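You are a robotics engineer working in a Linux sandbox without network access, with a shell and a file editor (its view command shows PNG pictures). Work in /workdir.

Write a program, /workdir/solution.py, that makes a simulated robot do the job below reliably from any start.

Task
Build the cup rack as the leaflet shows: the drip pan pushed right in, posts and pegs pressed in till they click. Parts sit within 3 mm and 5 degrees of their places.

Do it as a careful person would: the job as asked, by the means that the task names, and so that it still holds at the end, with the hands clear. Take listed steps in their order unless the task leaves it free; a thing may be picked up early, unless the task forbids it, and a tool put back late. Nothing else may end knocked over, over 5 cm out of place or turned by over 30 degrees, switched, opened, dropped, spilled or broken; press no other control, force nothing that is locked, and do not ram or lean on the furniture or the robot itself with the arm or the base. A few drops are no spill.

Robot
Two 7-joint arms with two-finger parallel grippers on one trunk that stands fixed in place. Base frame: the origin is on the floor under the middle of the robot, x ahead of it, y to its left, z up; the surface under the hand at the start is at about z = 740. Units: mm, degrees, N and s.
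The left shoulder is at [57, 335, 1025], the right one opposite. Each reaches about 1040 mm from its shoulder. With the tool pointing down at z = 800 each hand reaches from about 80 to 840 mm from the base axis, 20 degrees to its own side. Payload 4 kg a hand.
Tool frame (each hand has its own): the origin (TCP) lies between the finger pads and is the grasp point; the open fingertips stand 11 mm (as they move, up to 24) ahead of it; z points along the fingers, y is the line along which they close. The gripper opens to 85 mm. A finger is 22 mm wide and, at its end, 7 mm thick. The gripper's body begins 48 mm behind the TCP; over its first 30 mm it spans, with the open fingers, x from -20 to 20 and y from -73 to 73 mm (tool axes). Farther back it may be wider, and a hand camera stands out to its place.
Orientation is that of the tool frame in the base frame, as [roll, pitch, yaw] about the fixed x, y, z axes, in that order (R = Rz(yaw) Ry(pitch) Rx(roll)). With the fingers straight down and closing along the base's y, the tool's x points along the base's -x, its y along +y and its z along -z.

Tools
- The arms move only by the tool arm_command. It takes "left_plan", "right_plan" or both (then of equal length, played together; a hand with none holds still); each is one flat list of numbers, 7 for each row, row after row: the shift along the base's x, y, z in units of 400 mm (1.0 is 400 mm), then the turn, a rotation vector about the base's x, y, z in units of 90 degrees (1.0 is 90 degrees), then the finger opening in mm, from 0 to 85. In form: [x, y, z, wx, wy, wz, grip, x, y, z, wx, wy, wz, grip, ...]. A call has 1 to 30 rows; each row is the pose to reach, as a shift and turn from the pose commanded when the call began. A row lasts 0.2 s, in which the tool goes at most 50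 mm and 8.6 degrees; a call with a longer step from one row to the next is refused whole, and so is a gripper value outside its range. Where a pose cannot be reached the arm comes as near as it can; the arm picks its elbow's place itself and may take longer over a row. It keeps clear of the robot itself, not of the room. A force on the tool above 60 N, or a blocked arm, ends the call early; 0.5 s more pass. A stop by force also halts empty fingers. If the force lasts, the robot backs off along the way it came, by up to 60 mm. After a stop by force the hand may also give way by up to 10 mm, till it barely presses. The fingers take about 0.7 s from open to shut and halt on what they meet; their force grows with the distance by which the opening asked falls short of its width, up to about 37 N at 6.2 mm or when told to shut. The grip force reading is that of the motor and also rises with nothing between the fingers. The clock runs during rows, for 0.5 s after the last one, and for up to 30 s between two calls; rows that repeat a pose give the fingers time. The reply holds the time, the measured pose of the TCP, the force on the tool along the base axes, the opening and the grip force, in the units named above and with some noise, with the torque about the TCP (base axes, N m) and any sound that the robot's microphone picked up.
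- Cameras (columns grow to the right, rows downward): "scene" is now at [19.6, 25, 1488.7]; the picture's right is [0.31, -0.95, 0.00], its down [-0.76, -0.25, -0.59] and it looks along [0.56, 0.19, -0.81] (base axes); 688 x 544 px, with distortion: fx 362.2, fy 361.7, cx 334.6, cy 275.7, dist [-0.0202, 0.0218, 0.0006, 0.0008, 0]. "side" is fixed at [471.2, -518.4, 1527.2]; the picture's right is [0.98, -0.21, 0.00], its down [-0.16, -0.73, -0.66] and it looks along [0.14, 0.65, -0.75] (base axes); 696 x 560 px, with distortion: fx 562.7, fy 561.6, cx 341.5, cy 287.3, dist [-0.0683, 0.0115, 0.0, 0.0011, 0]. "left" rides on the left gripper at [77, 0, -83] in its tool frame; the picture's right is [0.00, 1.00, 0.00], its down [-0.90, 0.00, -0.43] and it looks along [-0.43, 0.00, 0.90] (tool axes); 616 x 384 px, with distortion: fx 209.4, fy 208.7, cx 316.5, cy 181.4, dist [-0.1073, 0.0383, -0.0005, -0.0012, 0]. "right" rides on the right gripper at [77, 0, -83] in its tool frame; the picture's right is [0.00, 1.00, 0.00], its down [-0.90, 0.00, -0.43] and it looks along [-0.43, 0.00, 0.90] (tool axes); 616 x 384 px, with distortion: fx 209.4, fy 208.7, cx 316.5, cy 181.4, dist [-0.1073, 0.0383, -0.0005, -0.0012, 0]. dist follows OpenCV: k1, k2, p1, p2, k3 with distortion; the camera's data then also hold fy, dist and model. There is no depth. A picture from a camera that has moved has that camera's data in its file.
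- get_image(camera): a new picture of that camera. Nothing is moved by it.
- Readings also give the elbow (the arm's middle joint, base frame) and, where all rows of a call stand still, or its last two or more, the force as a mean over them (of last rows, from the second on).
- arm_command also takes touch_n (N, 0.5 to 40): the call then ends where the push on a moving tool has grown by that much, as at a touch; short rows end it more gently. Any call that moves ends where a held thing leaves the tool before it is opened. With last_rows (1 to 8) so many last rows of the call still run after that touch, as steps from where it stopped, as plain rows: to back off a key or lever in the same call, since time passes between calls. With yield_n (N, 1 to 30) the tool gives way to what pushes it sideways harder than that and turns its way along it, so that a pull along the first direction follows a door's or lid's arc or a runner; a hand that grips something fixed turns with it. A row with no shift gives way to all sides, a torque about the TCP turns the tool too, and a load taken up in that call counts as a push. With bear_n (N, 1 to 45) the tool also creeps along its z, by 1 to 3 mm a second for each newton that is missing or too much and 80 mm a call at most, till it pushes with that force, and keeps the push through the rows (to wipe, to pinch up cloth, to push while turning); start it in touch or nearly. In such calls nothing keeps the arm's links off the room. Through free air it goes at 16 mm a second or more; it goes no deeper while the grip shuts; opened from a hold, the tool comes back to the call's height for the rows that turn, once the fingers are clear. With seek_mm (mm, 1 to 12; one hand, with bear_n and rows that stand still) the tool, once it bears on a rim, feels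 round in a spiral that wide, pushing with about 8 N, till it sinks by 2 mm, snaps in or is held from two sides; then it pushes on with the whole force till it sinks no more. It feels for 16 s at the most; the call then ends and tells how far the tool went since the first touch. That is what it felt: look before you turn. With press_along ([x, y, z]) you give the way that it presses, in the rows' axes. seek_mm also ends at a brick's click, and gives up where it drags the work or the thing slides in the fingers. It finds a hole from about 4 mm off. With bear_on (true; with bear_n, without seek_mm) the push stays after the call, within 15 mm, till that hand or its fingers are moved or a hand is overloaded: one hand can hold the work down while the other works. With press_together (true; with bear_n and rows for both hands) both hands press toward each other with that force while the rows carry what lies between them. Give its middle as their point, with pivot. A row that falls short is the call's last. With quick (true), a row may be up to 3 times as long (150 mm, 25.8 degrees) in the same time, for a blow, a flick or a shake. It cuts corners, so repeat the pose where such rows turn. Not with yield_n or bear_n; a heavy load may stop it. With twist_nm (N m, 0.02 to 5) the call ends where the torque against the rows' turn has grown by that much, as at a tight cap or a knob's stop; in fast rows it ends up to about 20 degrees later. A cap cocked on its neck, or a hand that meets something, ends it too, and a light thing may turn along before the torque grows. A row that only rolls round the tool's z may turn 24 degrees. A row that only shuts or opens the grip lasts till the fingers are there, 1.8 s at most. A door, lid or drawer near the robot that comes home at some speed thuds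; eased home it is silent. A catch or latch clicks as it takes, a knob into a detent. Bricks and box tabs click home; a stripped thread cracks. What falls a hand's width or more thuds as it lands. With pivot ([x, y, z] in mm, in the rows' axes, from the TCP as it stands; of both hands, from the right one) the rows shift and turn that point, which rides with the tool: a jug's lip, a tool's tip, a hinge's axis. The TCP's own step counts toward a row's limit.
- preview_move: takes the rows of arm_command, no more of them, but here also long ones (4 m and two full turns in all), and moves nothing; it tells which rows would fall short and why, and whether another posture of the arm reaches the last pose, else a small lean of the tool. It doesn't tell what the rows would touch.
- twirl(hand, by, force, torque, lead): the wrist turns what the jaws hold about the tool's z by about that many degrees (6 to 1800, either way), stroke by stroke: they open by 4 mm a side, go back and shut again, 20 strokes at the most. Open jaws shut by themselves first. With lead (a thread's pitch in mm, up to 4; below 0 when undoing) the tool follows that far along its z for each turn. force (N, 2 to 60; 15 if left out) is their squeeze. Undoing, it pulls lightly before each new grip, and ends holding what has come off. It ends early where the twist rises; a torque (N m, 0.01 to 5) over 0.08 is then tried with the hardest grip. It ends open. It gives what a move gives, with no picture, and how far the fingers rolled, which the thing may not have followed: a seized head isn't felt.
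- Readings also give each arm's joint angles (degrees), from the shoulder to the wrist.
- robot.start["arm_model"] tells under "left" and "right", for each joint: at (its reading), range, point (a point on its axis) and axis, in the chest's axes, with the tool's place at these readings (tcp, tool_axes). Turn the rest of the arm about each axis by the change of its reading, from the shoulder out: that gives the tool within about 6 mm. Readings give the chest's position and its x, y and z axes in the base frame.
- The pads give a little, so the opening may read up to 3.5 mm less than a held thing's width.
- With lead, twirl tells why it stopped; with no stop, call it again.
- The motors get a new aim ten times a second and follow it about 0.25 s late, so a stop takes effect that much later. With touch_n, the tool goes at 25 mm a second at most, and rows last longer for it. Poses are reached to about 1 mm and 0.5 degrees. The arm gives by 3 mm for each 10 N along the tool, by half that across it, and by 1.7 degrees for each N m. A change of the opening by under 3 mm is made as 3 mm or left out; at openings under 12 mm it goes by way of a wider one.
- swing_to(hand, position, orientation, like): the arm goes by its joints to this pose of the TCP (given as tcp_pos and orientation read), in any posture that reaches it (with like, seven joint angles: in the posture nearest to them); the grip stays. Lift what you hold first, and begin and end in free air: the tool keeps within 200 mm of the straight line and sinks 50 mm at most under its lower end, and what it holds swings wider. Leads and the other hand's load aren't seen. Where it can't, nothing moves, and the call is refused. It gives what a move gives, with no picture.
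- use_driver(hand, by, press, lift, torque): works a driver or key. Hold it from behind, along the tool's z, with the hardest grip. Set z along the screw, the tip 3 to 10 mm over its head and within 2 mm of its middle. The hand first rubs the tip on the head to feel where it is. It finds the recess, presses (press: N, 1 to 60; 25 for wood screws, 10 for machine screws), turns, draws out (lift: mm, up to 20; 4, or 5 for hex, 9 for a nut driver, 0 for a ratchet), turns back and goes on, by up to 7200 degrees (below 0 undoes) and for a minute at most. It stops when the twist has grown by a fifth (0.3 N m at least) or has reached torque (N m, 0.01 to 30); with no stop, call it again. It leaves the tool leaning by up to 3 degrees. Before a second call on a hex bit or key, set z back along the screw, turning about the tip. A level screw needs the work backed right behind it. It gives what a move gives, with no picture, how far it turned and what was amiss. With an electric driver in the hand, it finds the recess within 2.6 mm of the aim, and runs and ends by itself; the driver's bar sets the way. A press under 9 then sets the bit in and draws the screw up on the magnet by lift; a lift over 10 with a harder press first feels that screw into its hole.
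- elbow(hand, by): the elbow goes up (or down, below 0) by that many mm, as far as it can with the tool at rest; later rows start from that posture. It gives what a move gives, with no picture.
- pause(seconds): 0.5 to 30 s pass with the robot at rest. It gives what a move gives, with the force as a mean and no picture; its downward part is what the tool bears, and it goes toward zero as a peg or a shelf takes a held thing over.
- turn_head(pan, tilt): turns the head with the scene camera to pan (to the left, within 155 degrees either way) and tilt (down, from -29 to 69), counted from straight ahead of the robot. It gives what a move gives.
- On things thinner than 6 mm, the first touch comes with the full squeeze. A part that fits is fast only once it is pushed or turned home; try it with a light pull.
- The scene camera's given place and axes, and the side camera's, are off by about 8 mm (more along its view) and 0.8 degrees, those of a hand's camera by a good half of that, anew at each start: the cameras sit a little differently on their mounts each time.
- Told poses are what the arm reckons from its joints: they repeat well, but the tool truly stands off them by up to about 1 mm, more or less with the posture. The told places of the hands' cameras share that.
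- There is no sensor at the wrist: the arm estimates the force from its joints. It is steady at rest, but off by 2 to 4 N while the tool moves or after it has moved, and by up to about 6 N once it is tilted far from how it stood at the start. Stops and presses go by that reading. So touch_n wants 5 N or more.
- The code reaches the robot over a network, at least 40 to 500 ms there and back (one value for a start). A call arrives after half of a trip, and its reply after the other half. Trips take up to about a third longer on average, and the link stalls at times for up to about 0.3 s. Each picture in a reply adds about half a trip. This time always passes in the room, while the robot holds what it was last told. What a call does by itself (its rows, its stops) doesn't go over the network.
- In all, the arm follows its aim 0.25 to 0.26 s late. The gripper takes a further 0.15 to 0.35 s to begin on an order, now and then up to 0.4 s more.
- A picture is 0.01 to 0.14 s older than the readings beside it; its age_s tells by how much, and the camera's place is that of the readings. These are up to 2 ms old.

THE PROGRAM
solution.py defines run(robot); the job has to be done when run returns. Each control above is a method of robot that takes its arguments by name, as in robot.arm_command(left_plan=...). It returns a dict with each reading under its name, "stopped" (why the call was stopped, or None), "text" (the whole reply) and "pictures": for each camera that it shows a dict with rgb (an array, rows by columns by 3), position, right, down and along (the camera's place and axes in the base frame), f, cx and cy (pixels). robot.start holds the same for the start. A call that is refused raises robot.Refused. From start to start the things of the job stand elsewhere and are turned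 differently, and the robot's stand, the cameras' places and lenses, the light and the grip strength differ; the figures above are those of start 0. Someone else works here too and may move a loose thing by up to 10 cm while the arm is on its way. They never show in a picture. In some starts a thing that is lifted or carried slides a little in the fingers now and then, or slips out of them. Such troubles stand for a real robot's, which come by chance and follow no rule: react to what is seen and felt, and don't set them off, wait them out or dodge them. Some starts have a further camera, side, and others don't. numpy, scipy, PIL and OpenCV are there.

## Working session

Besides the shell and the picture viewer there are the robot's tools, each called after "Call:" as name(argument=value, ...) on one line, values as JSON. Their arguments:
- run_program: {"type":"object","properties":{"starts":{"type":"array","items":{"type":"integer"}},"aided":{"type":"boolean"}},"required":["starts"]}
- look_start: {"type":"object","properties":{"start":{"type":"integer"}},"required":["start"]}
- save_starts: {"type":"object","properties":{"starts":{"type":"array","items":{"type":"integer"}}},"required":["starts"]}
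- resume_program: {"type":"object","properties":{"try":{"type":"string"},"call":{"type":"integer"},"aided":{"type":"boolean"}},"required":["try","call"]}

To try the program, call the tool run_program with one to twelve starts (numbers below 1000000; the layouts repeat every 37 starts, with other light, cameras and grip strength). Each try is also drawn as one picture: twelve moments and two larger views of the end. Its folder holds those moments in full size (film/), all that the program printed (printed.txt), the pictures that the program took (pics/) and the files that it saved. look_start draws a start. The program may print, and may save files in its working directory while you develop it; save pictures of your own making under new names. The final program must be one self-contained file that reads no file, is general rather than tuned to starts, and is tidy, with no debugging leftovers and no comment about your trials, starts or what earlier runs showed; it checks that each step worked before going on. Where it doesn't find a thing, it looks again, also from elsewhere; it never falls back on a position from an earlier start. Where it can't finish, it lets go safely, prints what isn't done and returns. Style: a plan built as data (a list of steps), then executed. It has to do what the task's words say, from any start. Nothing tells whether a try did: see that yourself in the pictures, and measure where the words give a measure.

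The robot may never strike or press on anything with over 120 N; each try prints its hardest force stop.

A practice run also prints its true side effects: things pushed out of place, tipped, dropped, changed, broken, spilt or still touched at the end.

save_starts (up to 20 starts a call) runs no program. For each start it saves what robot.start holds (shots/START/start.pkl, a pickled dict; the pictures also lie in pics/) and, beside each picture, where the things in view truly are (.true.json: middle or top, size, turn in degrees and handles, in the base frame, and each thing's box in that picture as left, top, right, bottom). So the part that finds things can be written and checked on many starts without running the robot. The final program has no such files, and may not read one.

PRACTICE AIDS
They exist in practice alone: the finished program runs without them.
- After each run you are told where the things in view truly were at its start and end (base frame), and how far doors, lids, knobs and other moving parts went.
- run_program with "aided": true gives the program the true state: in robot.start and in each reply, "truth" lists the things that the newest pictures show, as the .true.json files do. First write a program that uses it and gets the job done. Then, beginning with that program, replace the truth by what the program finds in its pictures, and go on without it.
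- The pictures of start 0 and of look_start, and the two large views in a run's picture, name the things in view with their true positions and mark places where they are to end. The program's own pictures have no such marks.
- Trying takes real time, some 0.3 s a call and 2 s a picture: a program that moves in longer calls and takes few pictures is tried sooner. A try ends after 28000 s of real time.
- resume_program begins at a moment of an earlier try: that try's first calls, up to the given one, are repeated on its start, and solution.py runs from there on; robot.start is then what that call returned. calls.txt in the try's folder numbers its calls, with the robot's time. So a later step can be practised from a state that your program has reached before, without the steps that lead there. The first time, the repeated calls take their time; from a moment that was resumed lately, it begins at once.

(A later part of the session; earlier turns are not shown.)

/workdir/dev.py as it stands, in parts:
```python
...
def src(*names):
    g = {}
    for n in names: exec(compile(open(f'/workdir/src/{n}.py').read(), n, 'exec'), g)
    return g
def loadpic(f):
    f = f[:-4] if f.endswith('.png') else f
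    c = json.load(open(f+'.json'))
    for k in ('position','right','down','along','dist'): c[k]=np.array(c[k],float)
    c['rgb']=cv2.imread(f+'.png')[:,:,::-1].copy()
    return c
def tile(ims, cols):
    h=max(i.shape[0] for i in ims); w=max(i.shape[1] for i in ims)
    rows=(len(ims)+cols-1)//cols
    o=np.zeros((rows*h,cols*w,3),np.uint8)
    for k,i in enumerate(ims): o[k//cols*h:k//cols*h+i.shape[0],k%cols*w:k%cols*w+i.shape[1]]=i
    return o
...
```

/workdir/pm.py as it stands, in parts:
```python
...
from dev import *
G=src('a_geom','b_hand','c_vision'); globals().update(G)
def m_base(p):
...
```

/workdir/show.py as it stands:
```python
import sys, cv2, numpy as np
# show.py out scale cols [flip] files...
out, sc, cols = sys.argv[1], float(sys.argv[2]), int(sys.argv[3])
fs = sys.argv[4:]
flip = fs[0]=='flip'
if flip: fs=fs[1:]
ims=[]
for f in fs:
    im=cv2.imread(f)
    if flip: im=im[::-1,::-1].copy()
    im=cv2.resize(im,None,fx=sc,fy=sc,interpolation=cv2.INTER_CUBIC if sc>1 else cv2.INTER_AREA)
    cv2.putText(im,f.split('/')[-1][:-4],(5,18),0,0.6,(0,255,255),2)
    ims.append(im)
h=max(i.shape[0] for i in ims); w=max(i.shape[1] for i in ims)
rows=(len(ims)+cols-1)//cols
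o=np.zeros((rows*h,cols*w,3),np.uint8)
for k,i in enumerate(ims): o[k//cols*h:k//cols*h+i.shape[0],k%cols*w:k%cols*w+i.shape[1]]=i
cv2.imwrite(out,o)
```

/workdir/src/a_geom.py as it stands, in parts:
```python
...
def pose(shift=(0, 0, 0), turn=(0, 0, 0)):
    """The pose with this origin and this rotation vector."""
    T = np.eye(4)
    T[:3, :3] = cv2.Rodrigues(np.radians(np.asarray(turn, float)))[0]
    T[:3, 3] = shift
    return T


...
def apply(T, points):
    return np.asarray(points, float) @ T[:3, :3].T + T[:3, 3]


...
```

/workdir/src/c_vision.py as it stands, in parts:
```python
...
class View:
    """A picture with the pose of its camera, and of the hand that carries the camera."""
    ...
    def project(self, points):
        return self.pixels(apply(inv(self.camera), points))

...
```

Call:
run_program(starts=[0,1,2,3,4,5])

```text
start 0: the program ran to its end; ended at 32 s after 30 calls; force stops 0; side effects: none; picture: runs/007_start0/film.png
truly, at the start (base frame, mm): cup rack base middle [553.0, 250.0, 768.0], turned -135.0 degrees; drip pan middle [724.0, -65.0, 755.0], turned -90.0 degrees; saucer comb middle [807.0, 556.0, 763.0], turned 22.0 degrees; chopstick holder middle [775.0, -207.0, 780.0], turned 83.0 degrees; divider middle [488.0, 34.0, 789.0], turned -97.0 degrees; upper tier middle [572.0, 607.0, 752.0], turned 85.0 degrees; carrying bar middle [718.0, 361.0, 757.0], turned 178.0 degrees; carrying bar middle [746.0, 188.0, 757.0], turned 5.0 degrees; rack post middle [599.0, -38.0, 816.0], turned 93.0 degrees; rack post middle [602.0, -98.0, 816.0], turned 93.0 degrees; rack post middle [605.0, -158.0, 816.0], turned 93.0 degrees; rack post middle [609.0, -218.0, 816.0], turned 93.0 degrees; cup peg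 middle [479.0, -68.0, 748.0], turned 54.0 degrees; cup peg middle [451.0, -114.0, 748.0], turned 139.0 degrees; cup peg middle [473.0, -195.0, 748.0], turned -166.0 degrees; post block middle [582.0, -129.0, 752.0], turned -87.0 degrees
truly, at the end (base frame, mm): cup rack base middle [553.0, 250.0, 768.0], turned -135.0 degrees; drip pan middle [724.0, -65.0, 755.0], turned -90.0 degrees; saucer comb middle [807.0, 556.0, 763.0], turned 22.0 degrees; chopstick holder middle [775.0, -207.0, 780.0], turned 83.0 degrees; divider middle [488.0, 34.0, 789.0], turned -97.0 degrees; upper tier middle [572.0, 607.0, 752.0], turned 85.0 degrees; carrying bar middle [718.0, 361.0, 757.0], turned 178.0 degrees; carrying bar middle [746.0, 188.0, 757.0], turned 5.0 degrees; rack post middle [599.0, -38.0, 816.0], turned 93.0 degrees; rack post middle [602.0, -98.0, 816.0], turned 93.0 degrees; rack post middle [605.0, -158.0, 816.0], turned 93.0 degrees; rack post middle [609.0, -218.0, 816.0], turned 93.0 degrees; cup peg middle [479.0, -68.0, 748.0], turned 54.0 degrees; cup peg middle [451.0, -114.0, 748.0], turned 139.0 degrees; cup peg middle [473.0, -195.0, 748.0], turned -166.0 degrees; post block middle [582.0, -129.0, 752.0], turned -87.0 degrees
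4.]
   mount [ 77.29  -0.42 -83.43] [-0.06 -0.13  0.03] [ 77.1  -0.4 -84.3] 6.5
True left 6.8 [1.2 0.2] [ -8.  50. -45.  46.  33.  93.  67.] [ -5.  48. -35.  47.  25.  91.  70.] [21.]
   mount [ 76.71   0.8  -83.27] [-0.04  0.05  0.07] [ 7.735e+01  8.000e-02 -8.344e+01] 9.9
True right 6.8 [0.6 0.5] [ 5. 44. -6. 47.  4. 89. 80.] [ -5.  48. -35.  47.  25.  91.  70.] [21.]
   mount [ 76.5   -0.39 -84.7 ] [-0.01 -0.02 -0.04] [ 77.1  -0.4 -84.3] 10.6
True left 9.0 [0.3 0.2] [-40.  46. -47.  55.  32.  89.  93.] [-36.  43. -35.  55.  23.  87.  98.] [25.]
   mount [ 76.35   0.62 -83.07] [-0.09  0.12 -0.07] [ 7.735e+01  8.000e-02 -8.344e+01] 12.7
True right 9.0 [1.  0.3] [-24.  39.  -5.  56.   3.  84. 110.] [-36.  43. -35.  55.  23.  87.  98.] [25.]
   mount [ 76.89  -0.61 -83.93] [-0.25 -0.06  0.04] [ 77.1  -0.4 -84.3] 13.5
True left 12.0 [0.8 0.6] [ -5.  51. -26.  36.  20.  96. -11.] [ -7.  52. -35.  37.  27.  96. -13.] [16.]
   mount [ 7.683e+01 -7.000e-02 -8.294e+01] [-0.11 -0.06  0.04] [ 7.735e+01  8.000e-02 -8.344e+01] 16.5
True right 12.0 [0.5 0.5] [ 6. 49. 13. 37. -9. 94.  1.] [ -7.  52. -35.  37.  27.  96. -13.] [16.]
   mount [ 76.47   0.12 -84.17] [-0.05  0.03 -0.07] [ 77.1  -0.4 -84.3] 17.2
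True left 15.0 [0.7 0.3] [-28.  41. -12.  54.   8.  86. -71.] [-37.  45. -35.  53.  24.  88. -80.] [24.]
   mount [ 77.34  -0.76 -82.57] [-0.06 -0.16 -0.14] [ 7.735e+01  8.000e-02 -8.344e+01] 19.8
True right 15.0 [0.6 0.2] [ -9.  42.  33.  55. -21.  88. -54.] [-37.  45. -35.  53.  24.  88. -80.] [24.]
   mount [ 77.35   0.1  -84.87] [ 0.07  0.16 -0.01] [ 77.1  -0.4 -84.3] 20.6
True left 17.4 [0.1 0.6] [   5.   33.  -13.   69.    7.   79. -108.] [  -6.   36.  -35.   68.   20.   81. -116.] [31.]
   mount [ 77.13  -0.74 -82.63] [-0.23 -0.15 -0.03] [ 7.735e+01  8.000e-02 -8.344e+01] 23.1
True right 17.4 [0.9 0.4] [ 30.  34.  33.  70. -18.  81. -89.] [  -6.   36.  -35.   68.   20.   81. -116.] [31.]
   mount [ 77.09   0.49 -83.86] [-0.36  0.09  0.07] [ 77.1  -0.4 -84.3] 23.8
(array([[-37.84168538,  20.22701586, -35.        , 110.76570689,
        -52.83952723,  69.60484566, -58.57082601]]), array([24.23429311]))
[[0.003, 1.0, -0.003, 450.4], [1.0, -0.003, 0.002, -149.8], [0.002, -0.003, -1.0, 1000.1], [0.0, 0.0, 0.0, 1.0]]
(array([[-37.84168538,  20.22701586, -35.        , 110.76570689,
        -52.83952723,  69.60484566, -58.57082601]]), array([24.23429311]))
[[1.0, 0.005, -0.004, 449.8], [0.005, -1.0, 0.005, -150.1], [-0.003, -0.005, -1.0, 999.4], [0.0, 0.0, 0.0, 1.0]]

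start 1: the program ran to its end; ended at 18 s after 21 calls; force stops 0; side effects: none; picture: runs/007_start1/film.png
truly, at the start (base frame, mm): cup rack base middle [600.0, 213.0, 768.0], turned -85.0 degrees; drip pan middle [724.0, -115.0, 755.0], turned -90.0 degrees; saucer comb middle [780.0, 559.0, 763.0], turned 161.0 degrees; chopstick holder middle [878.0, -246.0, 780.0], turned -50.0 degrees; divider middle [411.0, 115.0, 789.0], turned -100.0 degrees; upper tier middle [400.0, 452.0, 752.0], turned 168.0 degrees; carrying bar middle [722.0, 327.0, 757.0], turned 180.0 degrees; carrying bar middle [731.0, 58.0, 757.0], turned 176.0 degrees; rack post middle [607.0, -55.0, 816.0], turned 88.0 degrees; rack post middle [605.0, -115.0, 816.0], turned 88.0 degrees; rack post middle [604.0, -175.0, 816.0], turned 88.0 degrees; rack post middle [602.0, -235.0, 816.0], turned 88.0 degrees; cup peg middle [473.0, -27.0, 748.0], turned 175.0 degrees; cup peg middle [504.0, -144.0, 748.0], turned 154.0 degrees; cup peg middle [455.0, -233.0, 748.0], turned -95.0 degrees; post block middle [582.0, -145.0, 752.0], turned -92.0 degrees
truly, at the end (base frame, mm): cup rack base middle [600.0, 213.0, 768.0], turned -85.0 degrees; drip pan middle [724.0, -115.0, 755.0], turned -90.0 degrees; saucer comb middle [780.0, 559.0, 763.0], turned 161.0 degrees; chopstick holder middle [878.0, -246.0, 780.0], turned -50.0 degrees; divider middle [411.0, 115.0, 789.0], turned -100.0 degrees; upper tier middle [400.0, 452.0, 752.0], turned 168.0 degrees; carrying bar middle [722.0, 327.0, 757.0], turned 180.0 degrees; carrying bar middle [731.0, 58.0, 757.0], turned 176.0 degrees; rack post middle [607.0, -55.0, 816.0], turned 88.0 degrees; rack post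 middle [605.0, -115.0, 816.0], turned 88.0 degrees; rack post middle [604.0, -175.0, 816.0], turned 88.0 degrees; rack post middle [602.0, -235.0, 816.0], turned 88.0 degrees; cup peg middle [473.0, -27.0, 748.0], turned 175.0 degrees; cup peg middle [504.0, -144.0, 748.0], turned 154.0 degrees; cup peg middle [455.0, -233.0, 748.0], turned -95.0 degrees; post block middle [582.0, -145.0, 752.0], turned -92.0 degrees
 5.  67. 157.] [8.]
   mount [ 76.76   0.1  -83.4 ] [0.08 0.05 0.02] [ 76.8   0.1 -83.3] 2.2
True right 1.2 [0.9 0.3] [-29.  12. -54. 106.  10.  67. 151.] [-14.   9. -35. 106.   5.  67. 157.] [8.]
   mount [ 76.56   0.4  -84.2 ] [ 0.15 -0.03 -0.01] [ 76.8   0.3 -83.8] 3.1
True left 3.1 [1.  0.7] [-15.  44. -45.  59.  29.  88. 157.] [-11.  41. -35.  60.  22.  85. 161.] [4.]
   mount [ 7.718e+01  3.000e-02 -8.310e+01] [-0.08  0.09  0.01] [ 76.8   0.1 -83.3] 5.5
True right 3.1 [1.  0.6] [-14.  43. -43.  59.  28.  87. 158.] [-11.  41. -35.  60.  22.  85. 161.] [4.]
   mount [ 77.38   0.22 -83.49] [-0.11 -0.07  0.01] [ 76.8   0.3 -83.8] 6.3
True left 6.2 [0.4 0.7] [ -1.  46. -24.  46.  17.  91.  74.] [ -5.  48. -35.  47.  25.  91.  70.] [21.]
   mount [ 7.667e+01 -7.000e-02 -8.311e+01] [-0.11 -0.05  0.08] [ 76.8   0.1 -83.3] 9.4
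True right 6.2 [0.3 0.4] [ -0.  46. -22.  47.  16.  90.  74.] [ -5.  48. -35.  47.  25.  91.  70.] [21.]
   mount [ 7.736e+01  7.000e-02 -8.391e+01] [ 0.01 -0.17  0.05] [ 76.8   0.3 -83.8] 10.2
True left 9.1 [0.9 0.2] [-32.  41. -24.  56.  16.  86. 102.] [-36.  43. -35.  55.  23.  87.  98.] [25.]
   mount [ 76.81  -0.33 -83.37] [-0.06  0.02 -0.03] [ 76.8   0.1 -83.3] 12.8
True right 9.1 [1.4 0.1] [-31.  41. -22.  56.  14.  85. 103.] [-36.  43. -35.  55.  23.  87.  98.] [25.]
   mount [ 77.45   0.14 -84.04] [-0.   -0.15  0.  ] [ 76.8   0.3 -83.8] 13.6
True left 12.8 [0.8 0.5] [ 2. 49. -4. 38.  3. 93. -4.] [ -7.  52. -35.  37.  27.  96. -13.] [16.]
   mount [ 76.89  -0.14 -83.33] [-0.15 -0.05 -0.02] [ 76.8   0.1 -83.3] 17.4
True right 12.8 [1.6 0.1] [ 2. 49. -2. 38.  2. 93. -3.] [ -7.  52. -35.  37.  27.  96. -13.] [16.]
   mount [ 76.7   -0.29 -83.7 ] [-0.07 -0.09 -0.06] [ 76.8   0.3 -83.8] 18.3
True left 15.8 [0.4 0.5] [-18.  40.  13.  55.  -9.  86. -62.] [-37.  45. -35.  53.  24.  88. -80.] [24.]
   mount [ 77.41   0.24 -82.97] [-0.01 -0.02 -0.01] [ 76.8   0.1 -83.3] 22.0
True right 15.8 [0.6 0.4] [-16.  41.  16.  55. -11.  86. -60.] [-37.  45. -35.  53.  24.  88. -80.] [24.]
   mount [ 76.71  -0.11 -84.07] [ 0.03  0.01 -0.09] [ 76.8   0.3 -83.8] 23.0
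True left 18.3 [1.  0.5] [ 18.  32.  12.  69.  -6.  79. -97.] [  -6.   36.  -35.   68.   20.   81. -116.] [31.]
   mount [ 76.99   0.34 -83.37] [-0.02 -0.06  0.01] [ 76.8   0.1 -83.3] 26.0
True right 18.3 [0.5 0.4] [ 19.  32.  13.  70.  -6.  79. -97.] [  -6.   36.  -35.   68.   20.   81. -116.] [31.]
   mount [ 7.729e+01 -3.000e-02 -8.376e+01] [-0.08  0.02  0.04] [ 76.8   0.3 -83.8] 27.1

start 2: the program ran to its end; ended at 27 s after 21 calls; force stops 0; side effects: none; picture: runs/007_start2/film.png
truly, at the start (base frame, mm): cup rack base middle [611.0, 203.0, 768.0], turned -92.0 degrees; drip pan middle [740.0, -113.0, 755.0], turned -92.0 degrees; saucer comb middle [677.0, 448.0, 763.0], turned 96.0 degrees; chopstick holder middle [789.0, -265.0, 780.0], turned -92.0 degrees; divider middle [398.0, 135.0, 789.0], turned -101.0 degrees; upper tier middle [473.0, 494.0, 752.0], turned 93.0 degrees; carrying bar middle [423.0, 267.0, 757.0], turned 128.0 degrees; carrying bar middle [745.0, 95.0, 757.0], turned 164.0 degrees; rack post middle [610.0, -65.0, 816.0], turned 90.0 degrees; rack post middle [610.0, -125.0, 816.0], turned 90.0 degrees; rack post middle [610.0, -185.0, 816.0], turned 90.0 degrees; rack post middle [610.0, -245.0, 816.0], turned 90.0 degrees; cup peg middle [471.0, -72.0, 748.0], turned 170.0 degrees; cup peg middle [564.0, -155.0, 782.0], turned 90.0 degrees; cup peg middle [494.0, -213.0, 748.0], turned 0.0 degrees; post block middle [588.0, -155.0, 752.0], turned -90.0 degrees
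truly, at the end (base frame, mm): cup rack base middle [611.0, 203.0, 768.0], turned -92.0 degrees; drip pan middle [740.0, -113.0, 755.0], turned -92.0 degrees; saucer comb middle [677.0, 448.0, 763.0], turned 96.0 degrees; chopstick holder middle [789.0, -265.0, 780.0], turned -92.0 degrees; divider middle [398.0, 135.0, 789.0], turned -101.0 degrees; upper tier middle [473.0, 494.0, 752.0], turned 93.0 degrees; carrying bar middle [423.0, 267.0, 757.0], turned 128.0 degrees; carrying bar middle [745.0, 95.0, 757.0], turned 164.0 degrees; rack post middle [610.0, -65.0, 816.0], turned 90.0 degrees; rack post middle [610.0, -125.0, 816.0], turned 90.0 degrees; rack post middle [610.0, -185.0, 816.0], turned 90.0 degrees; rack post middle [610.0, -245.0, 816.0], turned 90.0 degrees; cup peg middle [471.0, -72.0, 748.0], turned 170.0 degrees; cup peg middle [564.0, -155.0, 782.0], turned 90.0 degrees; cup peg middle [494.0, -213.0, 748.0], turned 0.0 degrees; post block middle [588.0, -155.0, 752.0], turned -90.0 degrees
[8.]
   mount [ 76.16   0.3  -83.03] [ 0.09 -0.    0.01] [ 76.6  -0.  -83. ] 2.4
True right 1.5 [0.7 0.2] [-32.  13. -59. 106.  12.  68. 149.] [-14.   9. -35. 106.   5.  67. 157.] [8.]
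   mount [ 76.71   0.1  -84.37] [ 0.13  0.02 -0.01] [ 76.95  -0.1  -84.13] 3.6
True left 4.7 [0.9 0.2] [ -5.  38. -20.  60.  12.  84. 167.] [-11.  41. -35.  60.  22.  85. 161.] [4.]
   mount [ 77.59   0.19 -82.53] [-0.17  0.03  0.14] [ 76.6  -0.  -83. ] 6.2
True right 4.7 [0.9 0.5] [-15.  44. -47.  59.  30.  88. 156.] [-11.  41. -35.  60.  22.  85. 161.] [4.]
   mount [ 78.54   0.13 -84.02] [-0.23 -0.08  0.07] [ 76.95  -0.1  -84.13] 7.2
True left 8.9 [0.4 0.2] [ 8. 44.  0. 48. -0. 89. 83.] [ -5.  48. -35.  47.  25.  91.  70.] [21.]
   mount [ 76.5   -0.21 -83.3 ] [-0.16 -0.04  0.06] [ 76.6  -0.  -83. ] 10.5
True right 8.9 [0.8 0.5] [ -2.  46. -25.  47.  18.  90.  73.] [ -5.  48. -35.  47.  25.  91.  70.] [21.]
   mount [ 77.31  -0.61 -84.34] [ 0.03 -0.05 -0.08] [ 76.95  -0.1  -84.13] 11.5
True left 13.1 [1.4 0.1] [-20.  39.   2.  56.  -1.  84. 112.] [-36.  43. -35.  55.  23.  87.  98.] [25.]
   mount [ 76.5   -0.09 -83.6 ] [-0.17 -0.08  0.02] [ 76.6  -0.  -83. ] 14.7
True right 13.1 [1.5 0.3] [-33.  42. -27.  55.  17.  86. 101.] [-36.  43. -35.  55.  23.  87.  98.] [25.]
   mount [ 77.14  -0.59 -84.1 ] [ 0.01 -0.17 -0.07] [ 76.95  -0.1  -84.13] 15.5
True left 17.9 [1.9 0.3] [  8.  49.  18.  38. -14.  94.   3.] [ -7.  52. -35.  37.  27.  96. -13.] [16.]
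   mount [ 76.85  -0.22 -83.43] [-0.08 -0.14  0.03] [ 76.6  -0.  -83. ] 18.5
True right 17.9 [1.6 0.2] [ 0. 49. -7. 38.  5. 93. -5.] [ -7.  52. -35.  37.  27.  96. -13.] [16.]
   mount [ 7.665e+01  1.000e-02 -8.423e+01] [-0.13 -0.17 -0.01] [ 76.95  -0.1  -84.13] 19.6
True left 22.2 [0.7 0.2] [ -8.  43.  38.  55. -25.  88. -52.] [-37.  45. -35.  53.  24.  88. -80.] [24.]
   mount [ 7.715e+01 -2.000e-02 -8.323e+01] [ 0.02 -0.15  0.05] [ 76.6  -0.  -83. ] 22.4
True right 22.2 [0.9 0.6] [-18.  41.  12.  54.  -8.  87. -62.] [-37.  45. -35.  53.  24.  88. -80.] [24.]
   mount [ 7.660e+01 -3.000e-02 -8.457e+01] [-0.15 -0.09 -0.1 ] [ 76.95  -0.1  -84.13] 23.4
True left 26.1 [1.6 0.4] [ 32.  35.  39.  70. -21.  82. -86.] [  -6.   36.  -35.   68.   20.   81. -116.] [31.]
   mount [ 77.69   0.3  -83.43] [-0.07 -0.05  0.19] [ 76.6  -0.  -83. ] 26.5
True right 26.1 [0.6 0.4] [ 17.  32.   9.  70.  -4.  78. -98.] [  -6.   36.  -35.   68.   20.   81. -116.] [31.]
   mount [ 77.24   0.34 -84.3 ] [-0.27 -0.09  0.  ] [ 76.95  -0.1  -84.13] 27.5

start 3: the program ran to its end; ended at 21 s after 21 calls; force stops 0; side effects: none; picture: runs/007_start3/film.png
truly, at the start (base frame, mm): cup rack base middle [617.0, 81.0, 768.0], turned -90.0 degrees; drip pan middle [724.0, -215.0, 755.0], turned -90.0 degrees; saucer comb middle [804.0, 427.0, 763.0], turned -119.0 degrees; chopstick holder middle [712.0, -361.0, 780.0], turned -68.0 degrees; divider middle [481.0, -43.0, 789.0], turned -51.0 degrees; upper tier middle [536.0, 460.0, 752.0], turned 73.0 degrees; carrying bar middle [410.0, 121.0, 757.0], turned -130.0 degrees; carrying bar middle [749.0, 45.0, 757.0], turned -11.0 degrees; rack post middle [597.0, -159.0, 816.0], turned 95.0 degrees; rack post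 middle [602.0, -218.0, 816.0], turned 95.0 degrees; rack post middle [607.0, -278.0, 816.0], turned 95.0 degrees; rack post middle [613.0, -338.0, 816.0], turned 95.0 degrees; cup peg middle [519.0, -223.0, 748.0], turned -170.0 degrees; cup peg middle [559.0, -252.0, 782.0], turned 95.0 degrees; cup peg middle [473.0, -289.0, 748.0], turned 102.0 degrees; slotted block middle [481.0, -43.0, 752.0], turned -51.0 degrees
truly, at the end (base frame, mm): cup rack base middle [617.0, 81.0, 768.0], turned -90.0 degrees; drip pan middle [724.0, -215.0, 755.0], turned -90.0 degrees; saucer comb middle [804.0, 427.0, 763.0], turned -119.0 degrees; chopstick holder middle [712.0, -361.0, 780.0], turned -68.0 degrees; divider middle [481.0, -43.0, 789.0], turned -51.0 degrees; upper tier middle [536.0, 460.0, 752.0], turned 73.0 degrees; carrying bar middle [410.0, 121.0, 757.0], turned -130.0 degrees; carrying bar middle [749.0, 45.0, 757.0], turned -11.0 degrees; rack post middle [597.0, -159.0, 816.0], turned 95.0 degrees; rack post middle [602.0, -218.0, 816.0], turned 95.0 degrees; rack post middle [607.0, -278.0, 816.0], turned 95.0 degrees; rack post middle [613.0, -338.0, 816.0], turned 95.0 degrees; cup peg middle [519.0, -223.0, 748.0], turned -170.0 degrees; cup peg middle [559.0, -252.0, 782.0], turned 95.0 degrees; cup peg middle [473.0, -289.0, 748.0], turned 102.0 degrees; post block middle [583.0, -250.0, 752.0], turned -85.0 degrees
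   5.  67. 157.] [8.]
   mount [ 76.35   0.25 -83.43] [-0.04  0.07 -0.07] [ 76.65   0.59 -83.14] 2.9
True right 2.4 [1.  0.1] [-43.  32. -91. 105.  33.  77. 124.] [-14.   9. -35. 106.   5.  67. 157.] [8.]
   mount [ 77.3    0.47 -84.6 ] [ 0.    0.01 -0.08] [ 77.2  -0.1 -84.6] 3.9
True left 5.1 [1.2 0.2] [ -7.  39. -26.  60.  16.  84. 164.] [-11.  41. -35.  60.  22.  85. 161.] [4.]
   mount [ 76.75   0.69 -83.14] [-0.06  0.04  0.01] [ 76.65   0.59 -83.14] 6.7
True right 5.1 [0.6 0.1] [-21.  52. -71.  60.  49.  95. 146.] [-11.  41. -35.  60.  22.  85. 161.] [4.]
   mount [ 77.4    0.45 -84.7 ] [-0.01 -0.07 -0.02] [ 77.2  -0.1 -84.6] 7.4
True left 8.8 [0.4 0.5] [ 5. 44. -7. 47.  4. 89. 80.] [ -5.  48. -35.  47.  25.  91.  70.] [21.]
   mount [ 76.43  -0.28 -83.3 ] [-0.16 -0.01 -0.07] [ 76.65   0.59 -83.14] 10.5
True right 8.8 [0.5 0.1] [ -9.  51. -51.  47.  38.  94.  65.] [ -5.  48. -35.  47.  25.  91.  70.] [21.]
   mount [ 77.3   -0.21 -84.7 ] [-0.02 -0.06 -0.07] [ 77.2  -0.1 -84.6] 11.4
True left 10.9 [0.9 0.3] [-24.  39.  -5.  56.   3.  84. 110.] [-36.  43. -35.  55.  23.  87.  98.] [25.]
   mount [ 76.09  -0.36 -83.43] [-0.26  0.01 -0.03] [ 76.65   0.59 -83.14] 14.2
True right 10.9 [0.8 0.4] [-42.  49. -55.  55.  38.  92.  90.] [-36.  43. -35.  55.  23.  87.  98.] [25.]
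   mount [ 77.24  -0.49 -83.2 ] [-0.15 -0.26 -0.07] [ 77.2  -0.1 -84.6] 15.1
True left 14.3 [0.9 0.5] [ 7. 49. 13. 37. -9. 94.  1.] [ -7.  52. -35.  37.  27.  96. -13.] [16.]
   mount [ 76.92  -0.53 -83.14] [-0.12 -0.13 -0.11] [ 76.65   0.59 -83.14] 18.2
True right 14.3 [1.1 0.6] [ -7.  52. -34.  36.  26.  96. -13.] [ -7.  52. -35.  37.  27.  96. -13.] [16.]
   mount [ 76.57  -0.1  -84.27] [-0.08 -0.13 -0.16] [ 77.2  -0.1 -84.6] 19.2
True left 17.3 [0.9 0.3] [ -9.  42.  33.  55. -21.  88. -55.] [-37.  45. -35.  53.  24.  88. -80.] [24.]
   mount [ 77.3    0.16 -83.4 ] [ 0.01 -0.12 -0.08] [ 76.65   0.59 -83.14] 23.1
True right 17.3 [0.5 0.3] [-32.  42. -19.  54.  12.  86. -74.] [-37.  45. -35.  53.  24.  88. -80.] [24.]
   mount [ 76.45  -0.11 -84.83] [-0.05  0.03 -0.14] [ 77.2  -0.1 -84.6] 23.9
True left 20.4 [1.  0.1] [ 30.  34.  33.  70. -18.  80. -88.] [  -6.   36.  -35.   68.   20.   81. -116.] [31.]
   mount [ 77.25   0.14 -83.07] [-0.09 -0.06 -0.11] [ 76.65   0.59 -83.14] 26.7
True right 20.4 [1.1 0.4] [   0.   34.  -22.   68.   12.   80. -111.] [  -6.   36.  -35.   68.   20.   81. -116.] [31.]
   mount [ 7.639e+01  1.000e-02 -8.443e+01] [-0.13 -0.03 -0.06] [ 77.2  -0.1 -84.6] 27.6

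start 4: the program ran to its end; ended at 23 s after 21 calls; force stops 0; side effects: none; picture: runs/007_start4/film.png
truly, at the start (base frame, mm): cup rack base middle [699.0, 129.0, 768.0], turned -92.0 degrees; drip pan middle [782.0, -171.0, 755.0], turned -89.0 degrees; saucer comb middle [867.0, 525.0, 763.0], turned -119.0 degrees; chopstick holder middle [841.0, -312.0, 780.0], turned -83.0 degrees; divider middle [575.0, 40.0, 789.0], turned -93.0 degrees; upper tier middle [643.0, 445.0, 752.0], turned 91.0 degrees; carrying bar middle [485.0, 311.0, 757.0], turned -34.0 degrees; carrying bar middle [521.0, 143.0, 757.0], turned -114.0 degrees; rack post middle [641.0, -100.0, 816.0], turned 90.0 degrees; rack post middle [641.0, -160.0, 816.0], turned 90.0 degrees; rack post middle [641.0, -220.0, 816.0], turned 90.0 degrees; rack post middle [641.0, -280.0, 816.0], turned 90.0 degrees; cup peg middle [505.0, -153.0, 748.0], turned 118.0 degrees; cup peg middle [555.0, -266.0, 748.0], turned -157.0 degrees; cup peg middle [539.0, -331.0, 748.0], turned -67.0 degrees; post block middle [619.0, -190.0, 752.0], turned -90.0 degrees
truly, at the end (base frame, mm): cup rack base middle [699.0, 129.0, 768.0], turned -92.0 degrees; drip pan middle [782.0, -171.0, 755.0], turned -89.0 degrees; saucer comb middle [867.0, 525.0, 763.0], turned -119.0 degrees; chopstick holder middle [841.0, -312.0, 780.0], turned -83.0 degrees; divider middle [575.0, 40.0, 789.0], turned -93.0 degrees; upper tier middle [643.0, 445.0, 752.0], turned 91.0 degrees; carrying bar middle [485.0, 311.0, 757.0], turned -34.0 degrees; carrying bar middle [521.0, 143.0, 757.0], turned -114.0 degrees; rack post middle [641.0, -100.0, 816.0], turned 90.0 degrees; rack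 post middle [641.0, -160.0, 816.0], turned 90.0 degrees; rack post middle [641.0, -220.0, 816.0], turned 90.0 degrees; rack post middle [641.0, -280.0, 816.0], turned 90.0 degrees; cup peg middle [505.0, -153.0, 748.0], turned 118.0 degrees; cup peg middle [555.0, -266.0, 748.0], turned -157.0 degrees; cup peg middle [539.0, -331.0, 748.0], turned -67.0 degrees; post block middle [619.0, -190.0, 752.0], turned -90.0 degrees
 9. -35. 106.   5.  67. 157.] [8.]
   mount [ 77.1  -0.2 -83.2] [ 0.01 -0.01 -0.  ] [ 77.   -0.2 -83.2] 2.8
True right 2.0 [0.8 0.1] [-30.  12. -56. 106.  11.  68. 151.] [-14.   9. -35. 106.   5.  67. 157.] [8.]
   mount [ 7.695e+01 -7.000e-02 -8.413e+01] [-0.01 -0.02 -0.04] [ 76.85  -0.47 -84.33] 3.9
True left 5.1 [1.4 0. ] [ -4.  38. -20.  60.  12.  83. 167.] [-11.  41. -35.  60.  22.  85. 161.] [4.]
   mount [ 76.9  -0.3 -83. ] [ 0.01 -0.   -0.02] [ 77.   -0.2 -83.2] 6.9
True right 5.1 [0.6 0.1] [-15.  43. -45.  60.  29.  86. 157.] [-11.  41. -35.  60.  22.  85. 161.] [4.]
   mount [ 76.65  -0.47 -84.43] [-0.   -0.01 -0.01] [ 76.85  -0.47 -84.33] 7.7
True left 9.1 [1.  0.1] [ 8. 44.  0. 48. -0. 88. 83.] [ -5.  48. -35.  47.  25.  91.  70.] [21.]
   mount [ 77.1    0.21 -83.2 ] [-0.01 -0.14 -0.12] [ 77.   -0.2 -83.2] 10.7
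True right 9.1 [0.6 0.3] [ -1.  46. -24.  47.  16.  90.  74.] [ -5.  48. -35.  47.  25.  91.  70.] [21.]
   mount [ 76.4    0.13 -84.13] [ 0.15 -0.08 -0.04] [ 76.85  -0.47 -84.33] 11.5
True left 12.5 [0.7 0.1] [-20.  39.   2.  56.  -1.  84. 112.] [-36.  43. -35.  55.  23.  87.  98.] [25.]
   mount [ 77.2    0.11 -83.5 ] [-0.01 -0.12 -0.09] [ 77.   -0.2 -83.2] 15.0
True right 12.5 [1.  0.1] [-32.  41. -23.  56.  15.  85. 102.] [-36.  43. -35.  55.  23.  87.  98.] [25.]
   mount [ 76.4   -0.09 -83.9 ] [ 0.15 -0.12 -0.03] [ 76.85  -0.47 -84.33] 15.9
True left 15.8 [0.5 0.5] [  8.  49.  19.  38. -14.  94.   3.] [ -7.  52. -35.  37.  27.  96. -13.] [16.]
   mount [ 76.64   1.3  -83.94] [ 0.14 -0.18  0.06] [ 77.   -0.2 -83.2] 19.3
True right 15.8 [0.9 0.3] [ 2. 49. -4. 38.  3. 93. -4.] [ -7.  52. -35.  37.  27.  96. -13.] [16.]
   mount [ 76.8   -0.49 -84.5 ] [ 0.09 -0.22 -0.31] [ 76.85  -0.47 -84.33] 20.4
True left 19.1 [0.9 0.3] [ -7.  43.  38.  55. -25.  88. -52.] [-37.  45. -35.  53.  24.  88. -80.] [24.]
   mount [ 76.45   0.1  -83.33] [ 0.18 -0.14 -0.  ] [ 77.   -0.2 -83.2] 23.8
True right 19.1 [0.4 0.4] [-18.  40.  14.  55.  -9.  86. -61.] [-37.  45. -35.  53.  24.  88. -80.] [24.]
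   mount [ 77.06  -0.2  -83.8 ] [ 0.01 -0.05 -0.13] [ 76.85  -0.47 -84.33] 24.8
True left 22.5 [0.7 0.3] [ 32.  35.  39.  70. -21.  82. -86.] [  -6.   36.  -35.   68.   20.   81. -116.] [31.]
   mount [ 76.75  -0.55 -83.53] [ 0.13 -0.04 -0.07] [ 77.   -0.2 -83.2] 27.9
True right 22.5 [0.6 0.2] [ 18.  32.  12.  70.  -6.  79. -97.] [  -6.   36.  -35.   68.   20.   81. -116.] [31.]
   mount [ 77.3   -0.41 -84.43] [-0.08 -0.1  -0.05] [ 76.85  -0.47 -84.33] 28.8

start 5: the program ran to its end; ended at 22 s after 21 calls; force stops 0; side effects: none; picture: runs/007_start5/film.png
truly, at the start (base frame, mm): cup rack base middle [513.0, 169.0, 768.0], turned 4.0 degrees; drip pan middle [724.0, -165.0, 755.0], turned -90.0 degrees; saucer comb middle [877.0, 392.0, 763.0], turned 176.0 degrees; chopstick holder middle [756.0, -312.0, 780.0], turned -85.0 degrees; divider middle [573.0, 3.0, 789.0], turned -78.0 degrees; upper tier middle [509.0, 520.0, 752.0], turned 117.0 degrees; carrying bar middle [733.0, 96.0, 757.0], turned 23.0 degrees; carrying bar middle [691.0, -30.0, 757.0], turned 105.0 degrees; rack post middle [591.0, -100.0, 816.0], turned 90.0 degrees; rack post middle [591.0, -160.0, 816.0], turned 90.0 degrees; rack post middle [591.0, -220.0, 816.0], turned 90.0 degrees; rack post middle [591.0, -280.0, 816.0], turned 90.0 degrees; cup peg middle [503.0, -138.0, 748.0], turned 172.0 degrees; cup peg middle [458.0, -203.0, 748.0], turned -147.0 degrees; cup peg middle [452.0, -259.0, 748.0], turned -162.0 degrees; post block middle [569.0, -190.0, 752.0], turned -90.0 degrees
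truly, at the end (base frame, mm): cup rack base middle [513.0, 169.0, 768.0], turned 4.0 degrees; drip pan middle [724.0, -165.0, 755.0], turned -90.0 degrees; saucer comb middle [877.0, 392.0, 763.0], turned 176.0 degrees; chopstick holder middle [756.0, -312.0, 780.0], turned -85.0 degrees; divider middle [573.0, 3.0, 789.0], turned -78.0 degrees; upper tier middle [509.0, 520.0, 752.0], turned 117.0 degrees; carrying bar middle [733.0, 96.0, 757.0], turned 23.0 degrees; carrying bar middle [691.0, -30.0, 757.0], turned 105.0 degrees; rack post middle [591.0, -100.0, 816.0], turned 90.0 degrees; rack post middle [591.0, -160.0, 816.0], turned 90.0 degrees; rack post middle [591.0, -220.0, 816.0], turned 90.0 degrees; rack post middle [591.0, -280.0, 816.0], turned 90.0 degrees; cup peg middle [503.0, -138.0, 748.0], turned 172.0 degrees; cup peg middle [458.0, -203.0, 748.0], turned -147.0 degrees; cup peg middle [452.0, -259.0, 748.0], turned -162.0 degrees; post block middle [569.0, -190.0, 752.0], turned -90.0 degrees
-14.   9. -35. 106.   5.  67. 157.] [8.]
   mount [ 77.1  -0.5 -83.2] [-0.08  0.04 -0.05] [ 77.25  -0.26 -83.53] 3.0
True right 2.0 [1.2 0. ] [-30.  12. -56. 105.  11.  68. 150.] [-14.   9. -35. 106.   5.  67. 157.] [8.]
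   mount [ 76.8  -0.1 -84.1] [0.02 0.01 0.  ] [ 76.7  -0.1 -84.7] 4.1
True left 5.0 [0.6 0.1] [-10.  40. -33.  61.  21.  84. 162.] [-11.  41. -35.  60.  22.  85. 161.] [4.]
   mount [ 77.2   -0.47 -83.4 ] [-0.1   0.01  0.01] [ 77.25  -0.26 -83.53] 6.6
True right 5.0 [0.9 0. ] [-15.  43. -44.  60.  29.  86. 157.] [-11.  41. -35.  60.  22.  85. 161.] [4.]
   mount [ 76.5   0.3 -84.9] [-0. -0.  0.] [ 76.7  -0.1 -84.7] 7.6
True left 8.3 [0.7 0.2] [  2.  45. -13.  47.   9.  89.  78.] [ -5.  48. -35.  47.  25.  91.  70.] [21.]
   mount [ 77.3    0.13 -83.3 ] [-0.1  0.   0.1] [ 77.25  -0.26 -83.53] 10.4
True right 8.3 [0.7 0.3] [ -1.  46. -23.  47.  16.  90.  74.] [ -5.  48. -35.  47.  25.  91.  70.] [21.]
   mount [ 7.635e+01 -5.000e-02 -8.427e+01] [-0.05  0.09 -0.2 ] [ 76.7  -0.1 -84.7] 11.3
True left 10.7 [0.4 0.4] [-27.  40. -14.  56.   8.  85. 107.] [-36.  43. -35.  55.  23.  87.  98.] [25.]
   mount [ 76.53  -0.1  -82.5 ] [-0.3  0.1 -0.1] [ 77.25  -0.26 -83.53] 14.2
True right 10.7 [1.2 0.3] [-32.  42. -23.  56.  15.  86. 103.] [-36.  43. -35.  55.  23.  87.  98.] [25.]
   mount [ 77.69   0.17 -83.93] [-0.44  0.05 -0.15] [ 76.7  -0.1 -84.7] 15.2
True left 14.1 [0.6 0.4] [ 4. 49.  5. 37. -4. 94. -1.] [ -7.  52. -35.  37.  27.  96. -13.] [16.]
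   mount [ 76.92   0.49 -83.54] [-0.12 -0.01  0.07] [ 77.25  -0.26 -83.53] 18.2
True right 14.1 [1.  0.5] [ 2. 49. -3. 37.  3. 94. -4.] [ -7.  52. -35.  37.  27.  96. -13.] [16.]
   mount [ 76.91   0.43 -84.84] [-0.02  0.01 -0.13] [ 76.7  -0.1 -84.7] 19.3
True left 18.0 [0.2 0.1] [-13.  41.  24.  54. -15.  87. -58.] [-37.  45. -35.  53.  24.  88. -80.] [24.]
   mount [ 76.35   0.3  -83.43] [-0.05 -0.08 -0.06] [ 77.25  -0.26 -83.53] 23.4
True right 18.0 [0.3 0.2] [-17.  40.  13.  55.  -9.  85. -62.] [-37.  45. -35.  53.  24.  88. -80.] [24.]
   mount [ 77.15  -0.59 -84.36] [-0.08  0.   -0.02] [ 76.7  -0.1 -84.7] 24.2
True left 21.4 [0.6 0.2] [ 25.  33.  24.  70. -13.  80. -92.] [  -6.   36.  -35.   68.   20.   81. -116.] [31.]
   mount [ 7.659e+01  5.000e-02 -8.343e+01] [-0.09 -0.04 -0.1 ] [ 77.25  -0.26 -83.53] 27.6
True right 21.4 [0.9 0.3] [ 18.  32.  12.  70.  -6.  78. -97.] [  -6.   36.  -35.   68.   20.   81. -116.] [31.]
   mount [ 77.25  -0.24 -84.67] [-0.05  0.09  0.01] [ 76.7  -0.1 -84.7] 28.6
```

```bash
cd /workdir; grep T0 runs/*/printed.txt
```

```text
runs/007_start0/printed.txt:T0 1798226055.8104181
runs/007_start1/printed.txt:T0 1798226032.2470653
runs/007_start2/printed.txt:T0 1798226055.6429079
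runs/007_start3/printed.txt:T0 1798226031.9513276
runs/007_start4/printed.txt:T0 1798226032.1570952
runs/007_start5/printed.txt:T0 1798226031.9587553
```

```bash
cd /workdir && ls runs/007_start0/pics/*.png | tail -4; python3 show.py v/a.png 1.6 2 flip $(ls runs/007_start0/pics/*_left.png | tail -2); python3 show.py v/b.png 0.75 4 flip $(ls runs/007_start3/pics/*_left.png | tail -7) $(ls runs/007_start3/pics/*_right.png | tail -7)
```

```text
runs/007_start0/pics/023_left.png
runs/007_start0/pics/024_right.png
runs/007_start0/pics/030_left.png
runs/007_start0/pics/035_left.png
```

View /workdir/v/a.png

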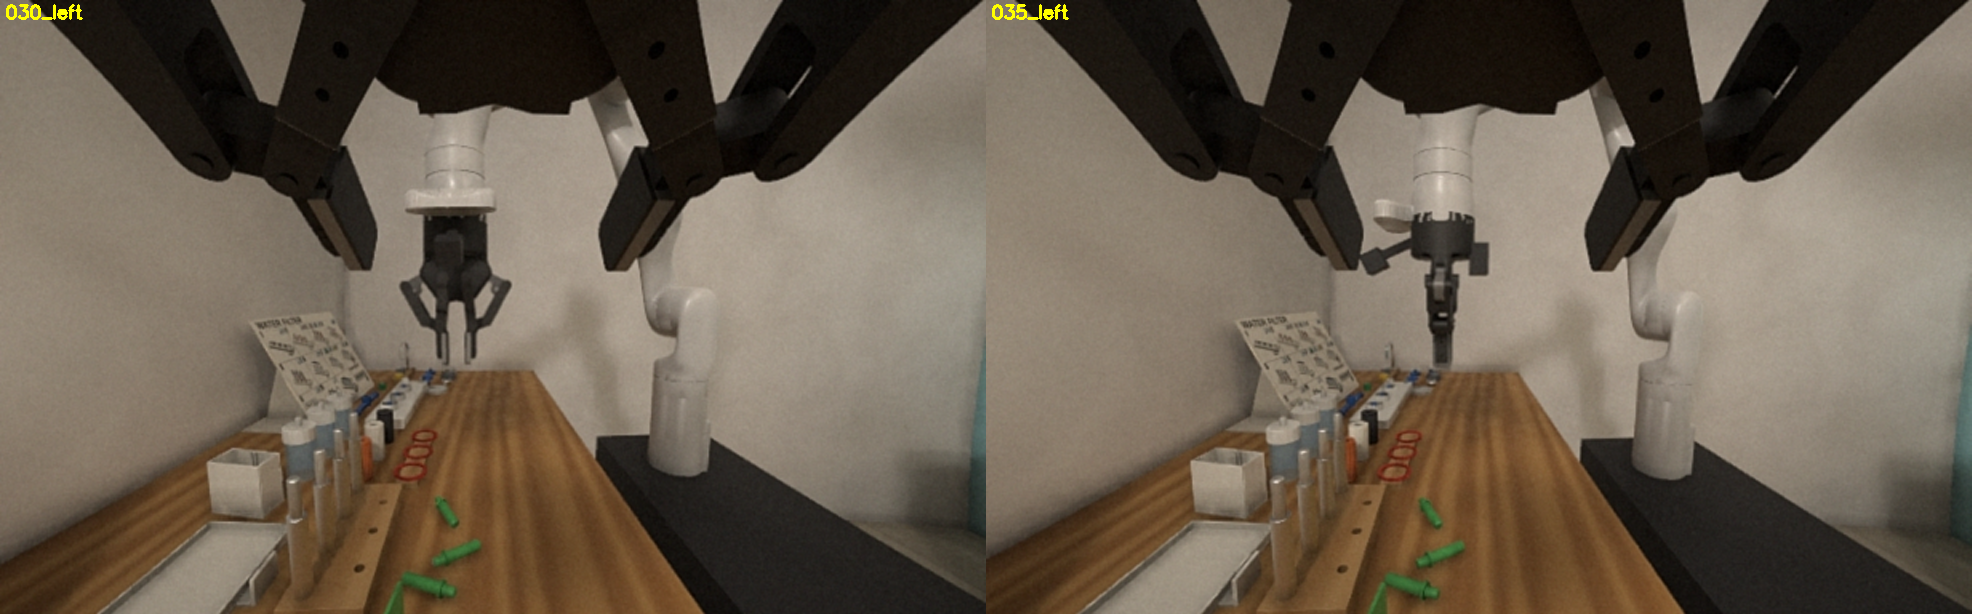

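View /workdir/v/b.png

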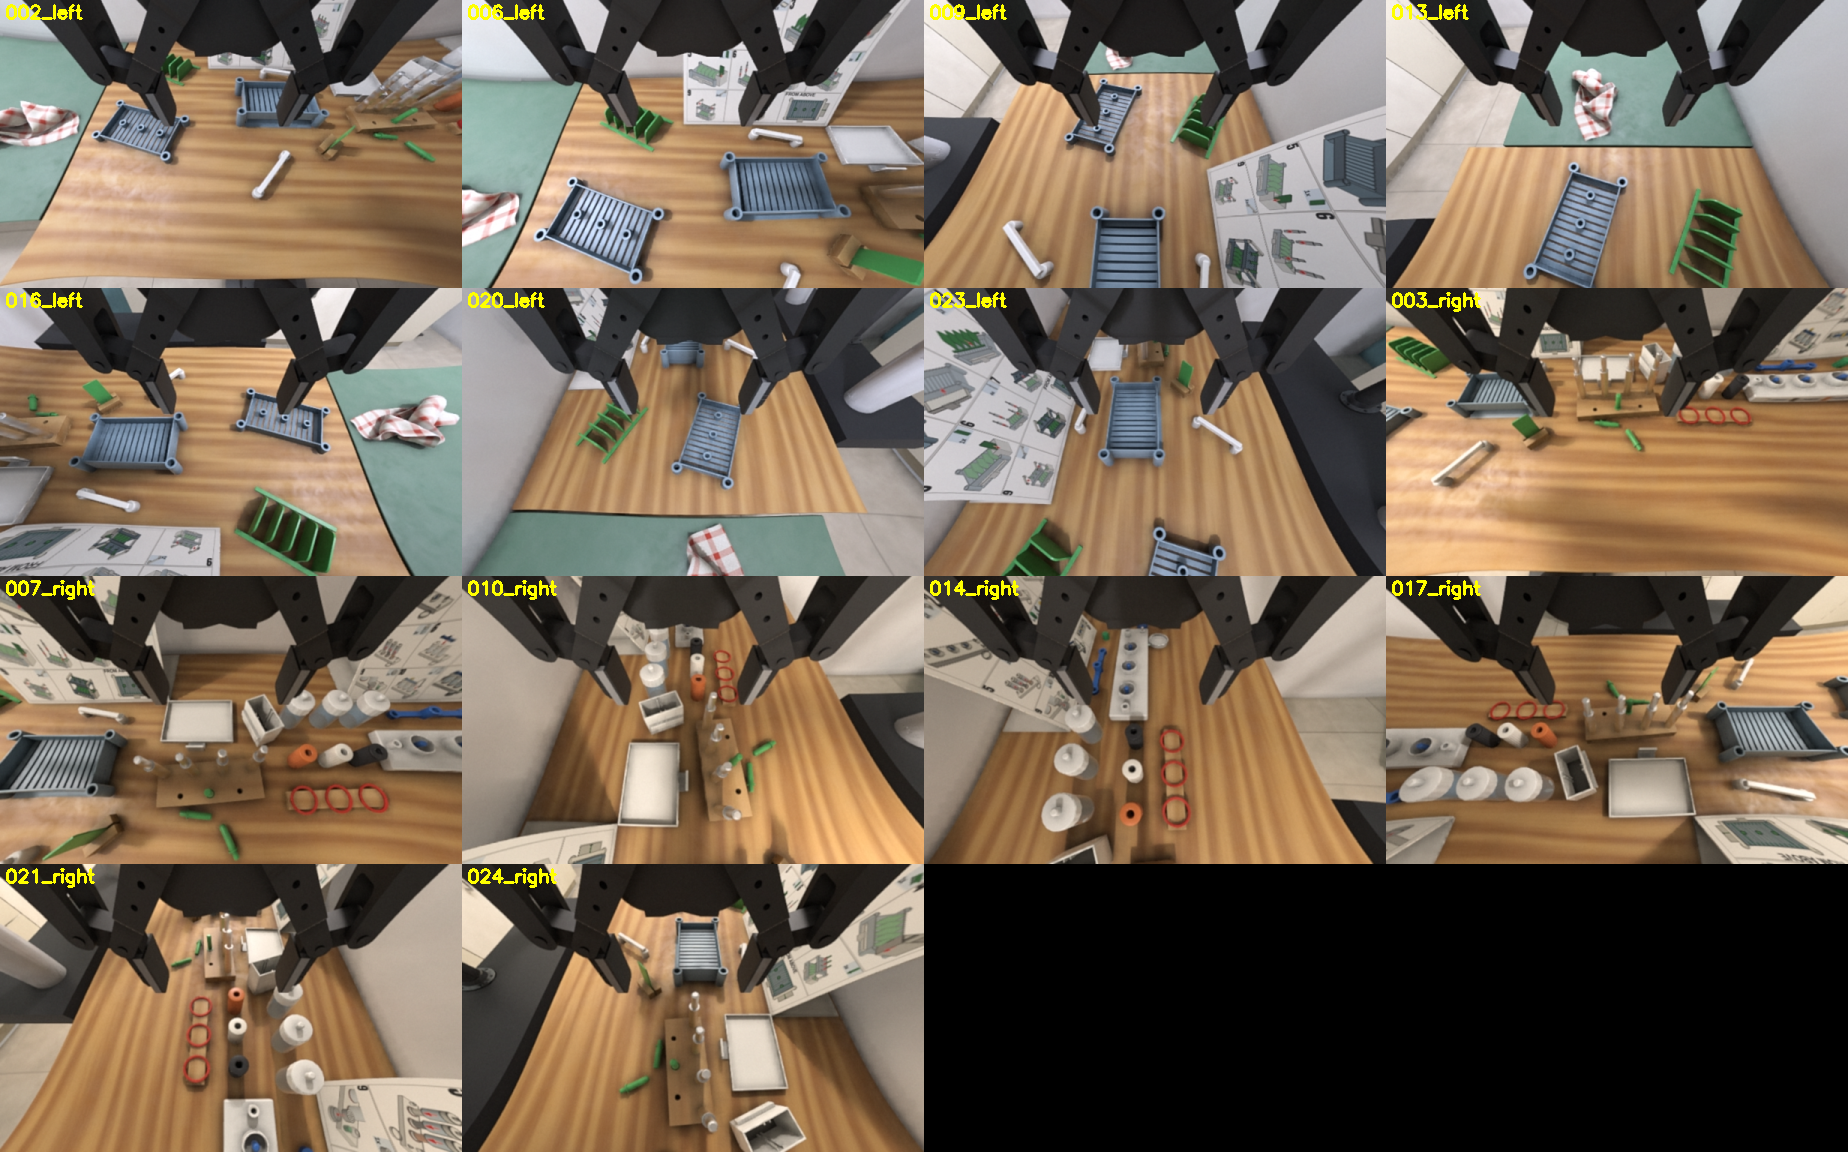

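```bash
cd /workdir && cat > t2.py <<'EOF'
from dev import *
globals().update(src('a_geom','b_hand','c_vision'))
err=pose([2.8,2.2,-5.3],[.38,.32,-.08])
ims=[]
for f,T,ax in (('035',[[1.0, 0.005, -0.004, 449.8], [0.005, -1.0, 0.005, -150.1], [-0.003, -0.005, -1.0, 999.4], [0.0, 0.0, 0.0, 1.0]],0),('030',[[0.003, 1.0, -0.003, 450.4], [1.0, -0.003, 0.002, -149.8], [0.002, -0.003, -1.0, 1000.1], [0.0, 0.0, 0.0, 1.0]],1)):
    v=View(loadpic(f'runs/007_start0/pics/{f}_left')); v.camera=v.told@err; T=np.array(T)
    a,z=np.meshgrid(np.arange(-120,120,.35),np.arange(-260,40,.35))
    P=np.zeros(a.shape+(3,)); P[...,ax]=a; P[...,2]=z
    if ax==1: P[...,0]=0
    im=cv2.remap(v.rgb[:,:,::-1].copy(),v.project(apply(T,P)).astype(np.float32),None,cv2.INTER_CUBIC)
    im=np.clip(im*1.6,0,255).astype(np.uint8)
    for k in range(-120,121,20):
        x=int((k+120)/.35); cv2.line(im,(x,0),(x,999),(0,160,255) if k else (0,0,255),1); cv2.putText(im,str(k),(x+2,12),0,.4,(255,0,0))
    for k in range(-260,41,20):
        y=int((k+260)/.35); cv2.line(im,(0,y),(999,y),(0,160,255) if k else (0,0,255),1); cv2.putText(im,str(k),(2,y-2),0,.4,(255,0,0))
    ims.append(im)
cv2.imwrite('v/a.png',tile(ims,2))
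EOF
python3 t2.py
```

```text
(no output)
```

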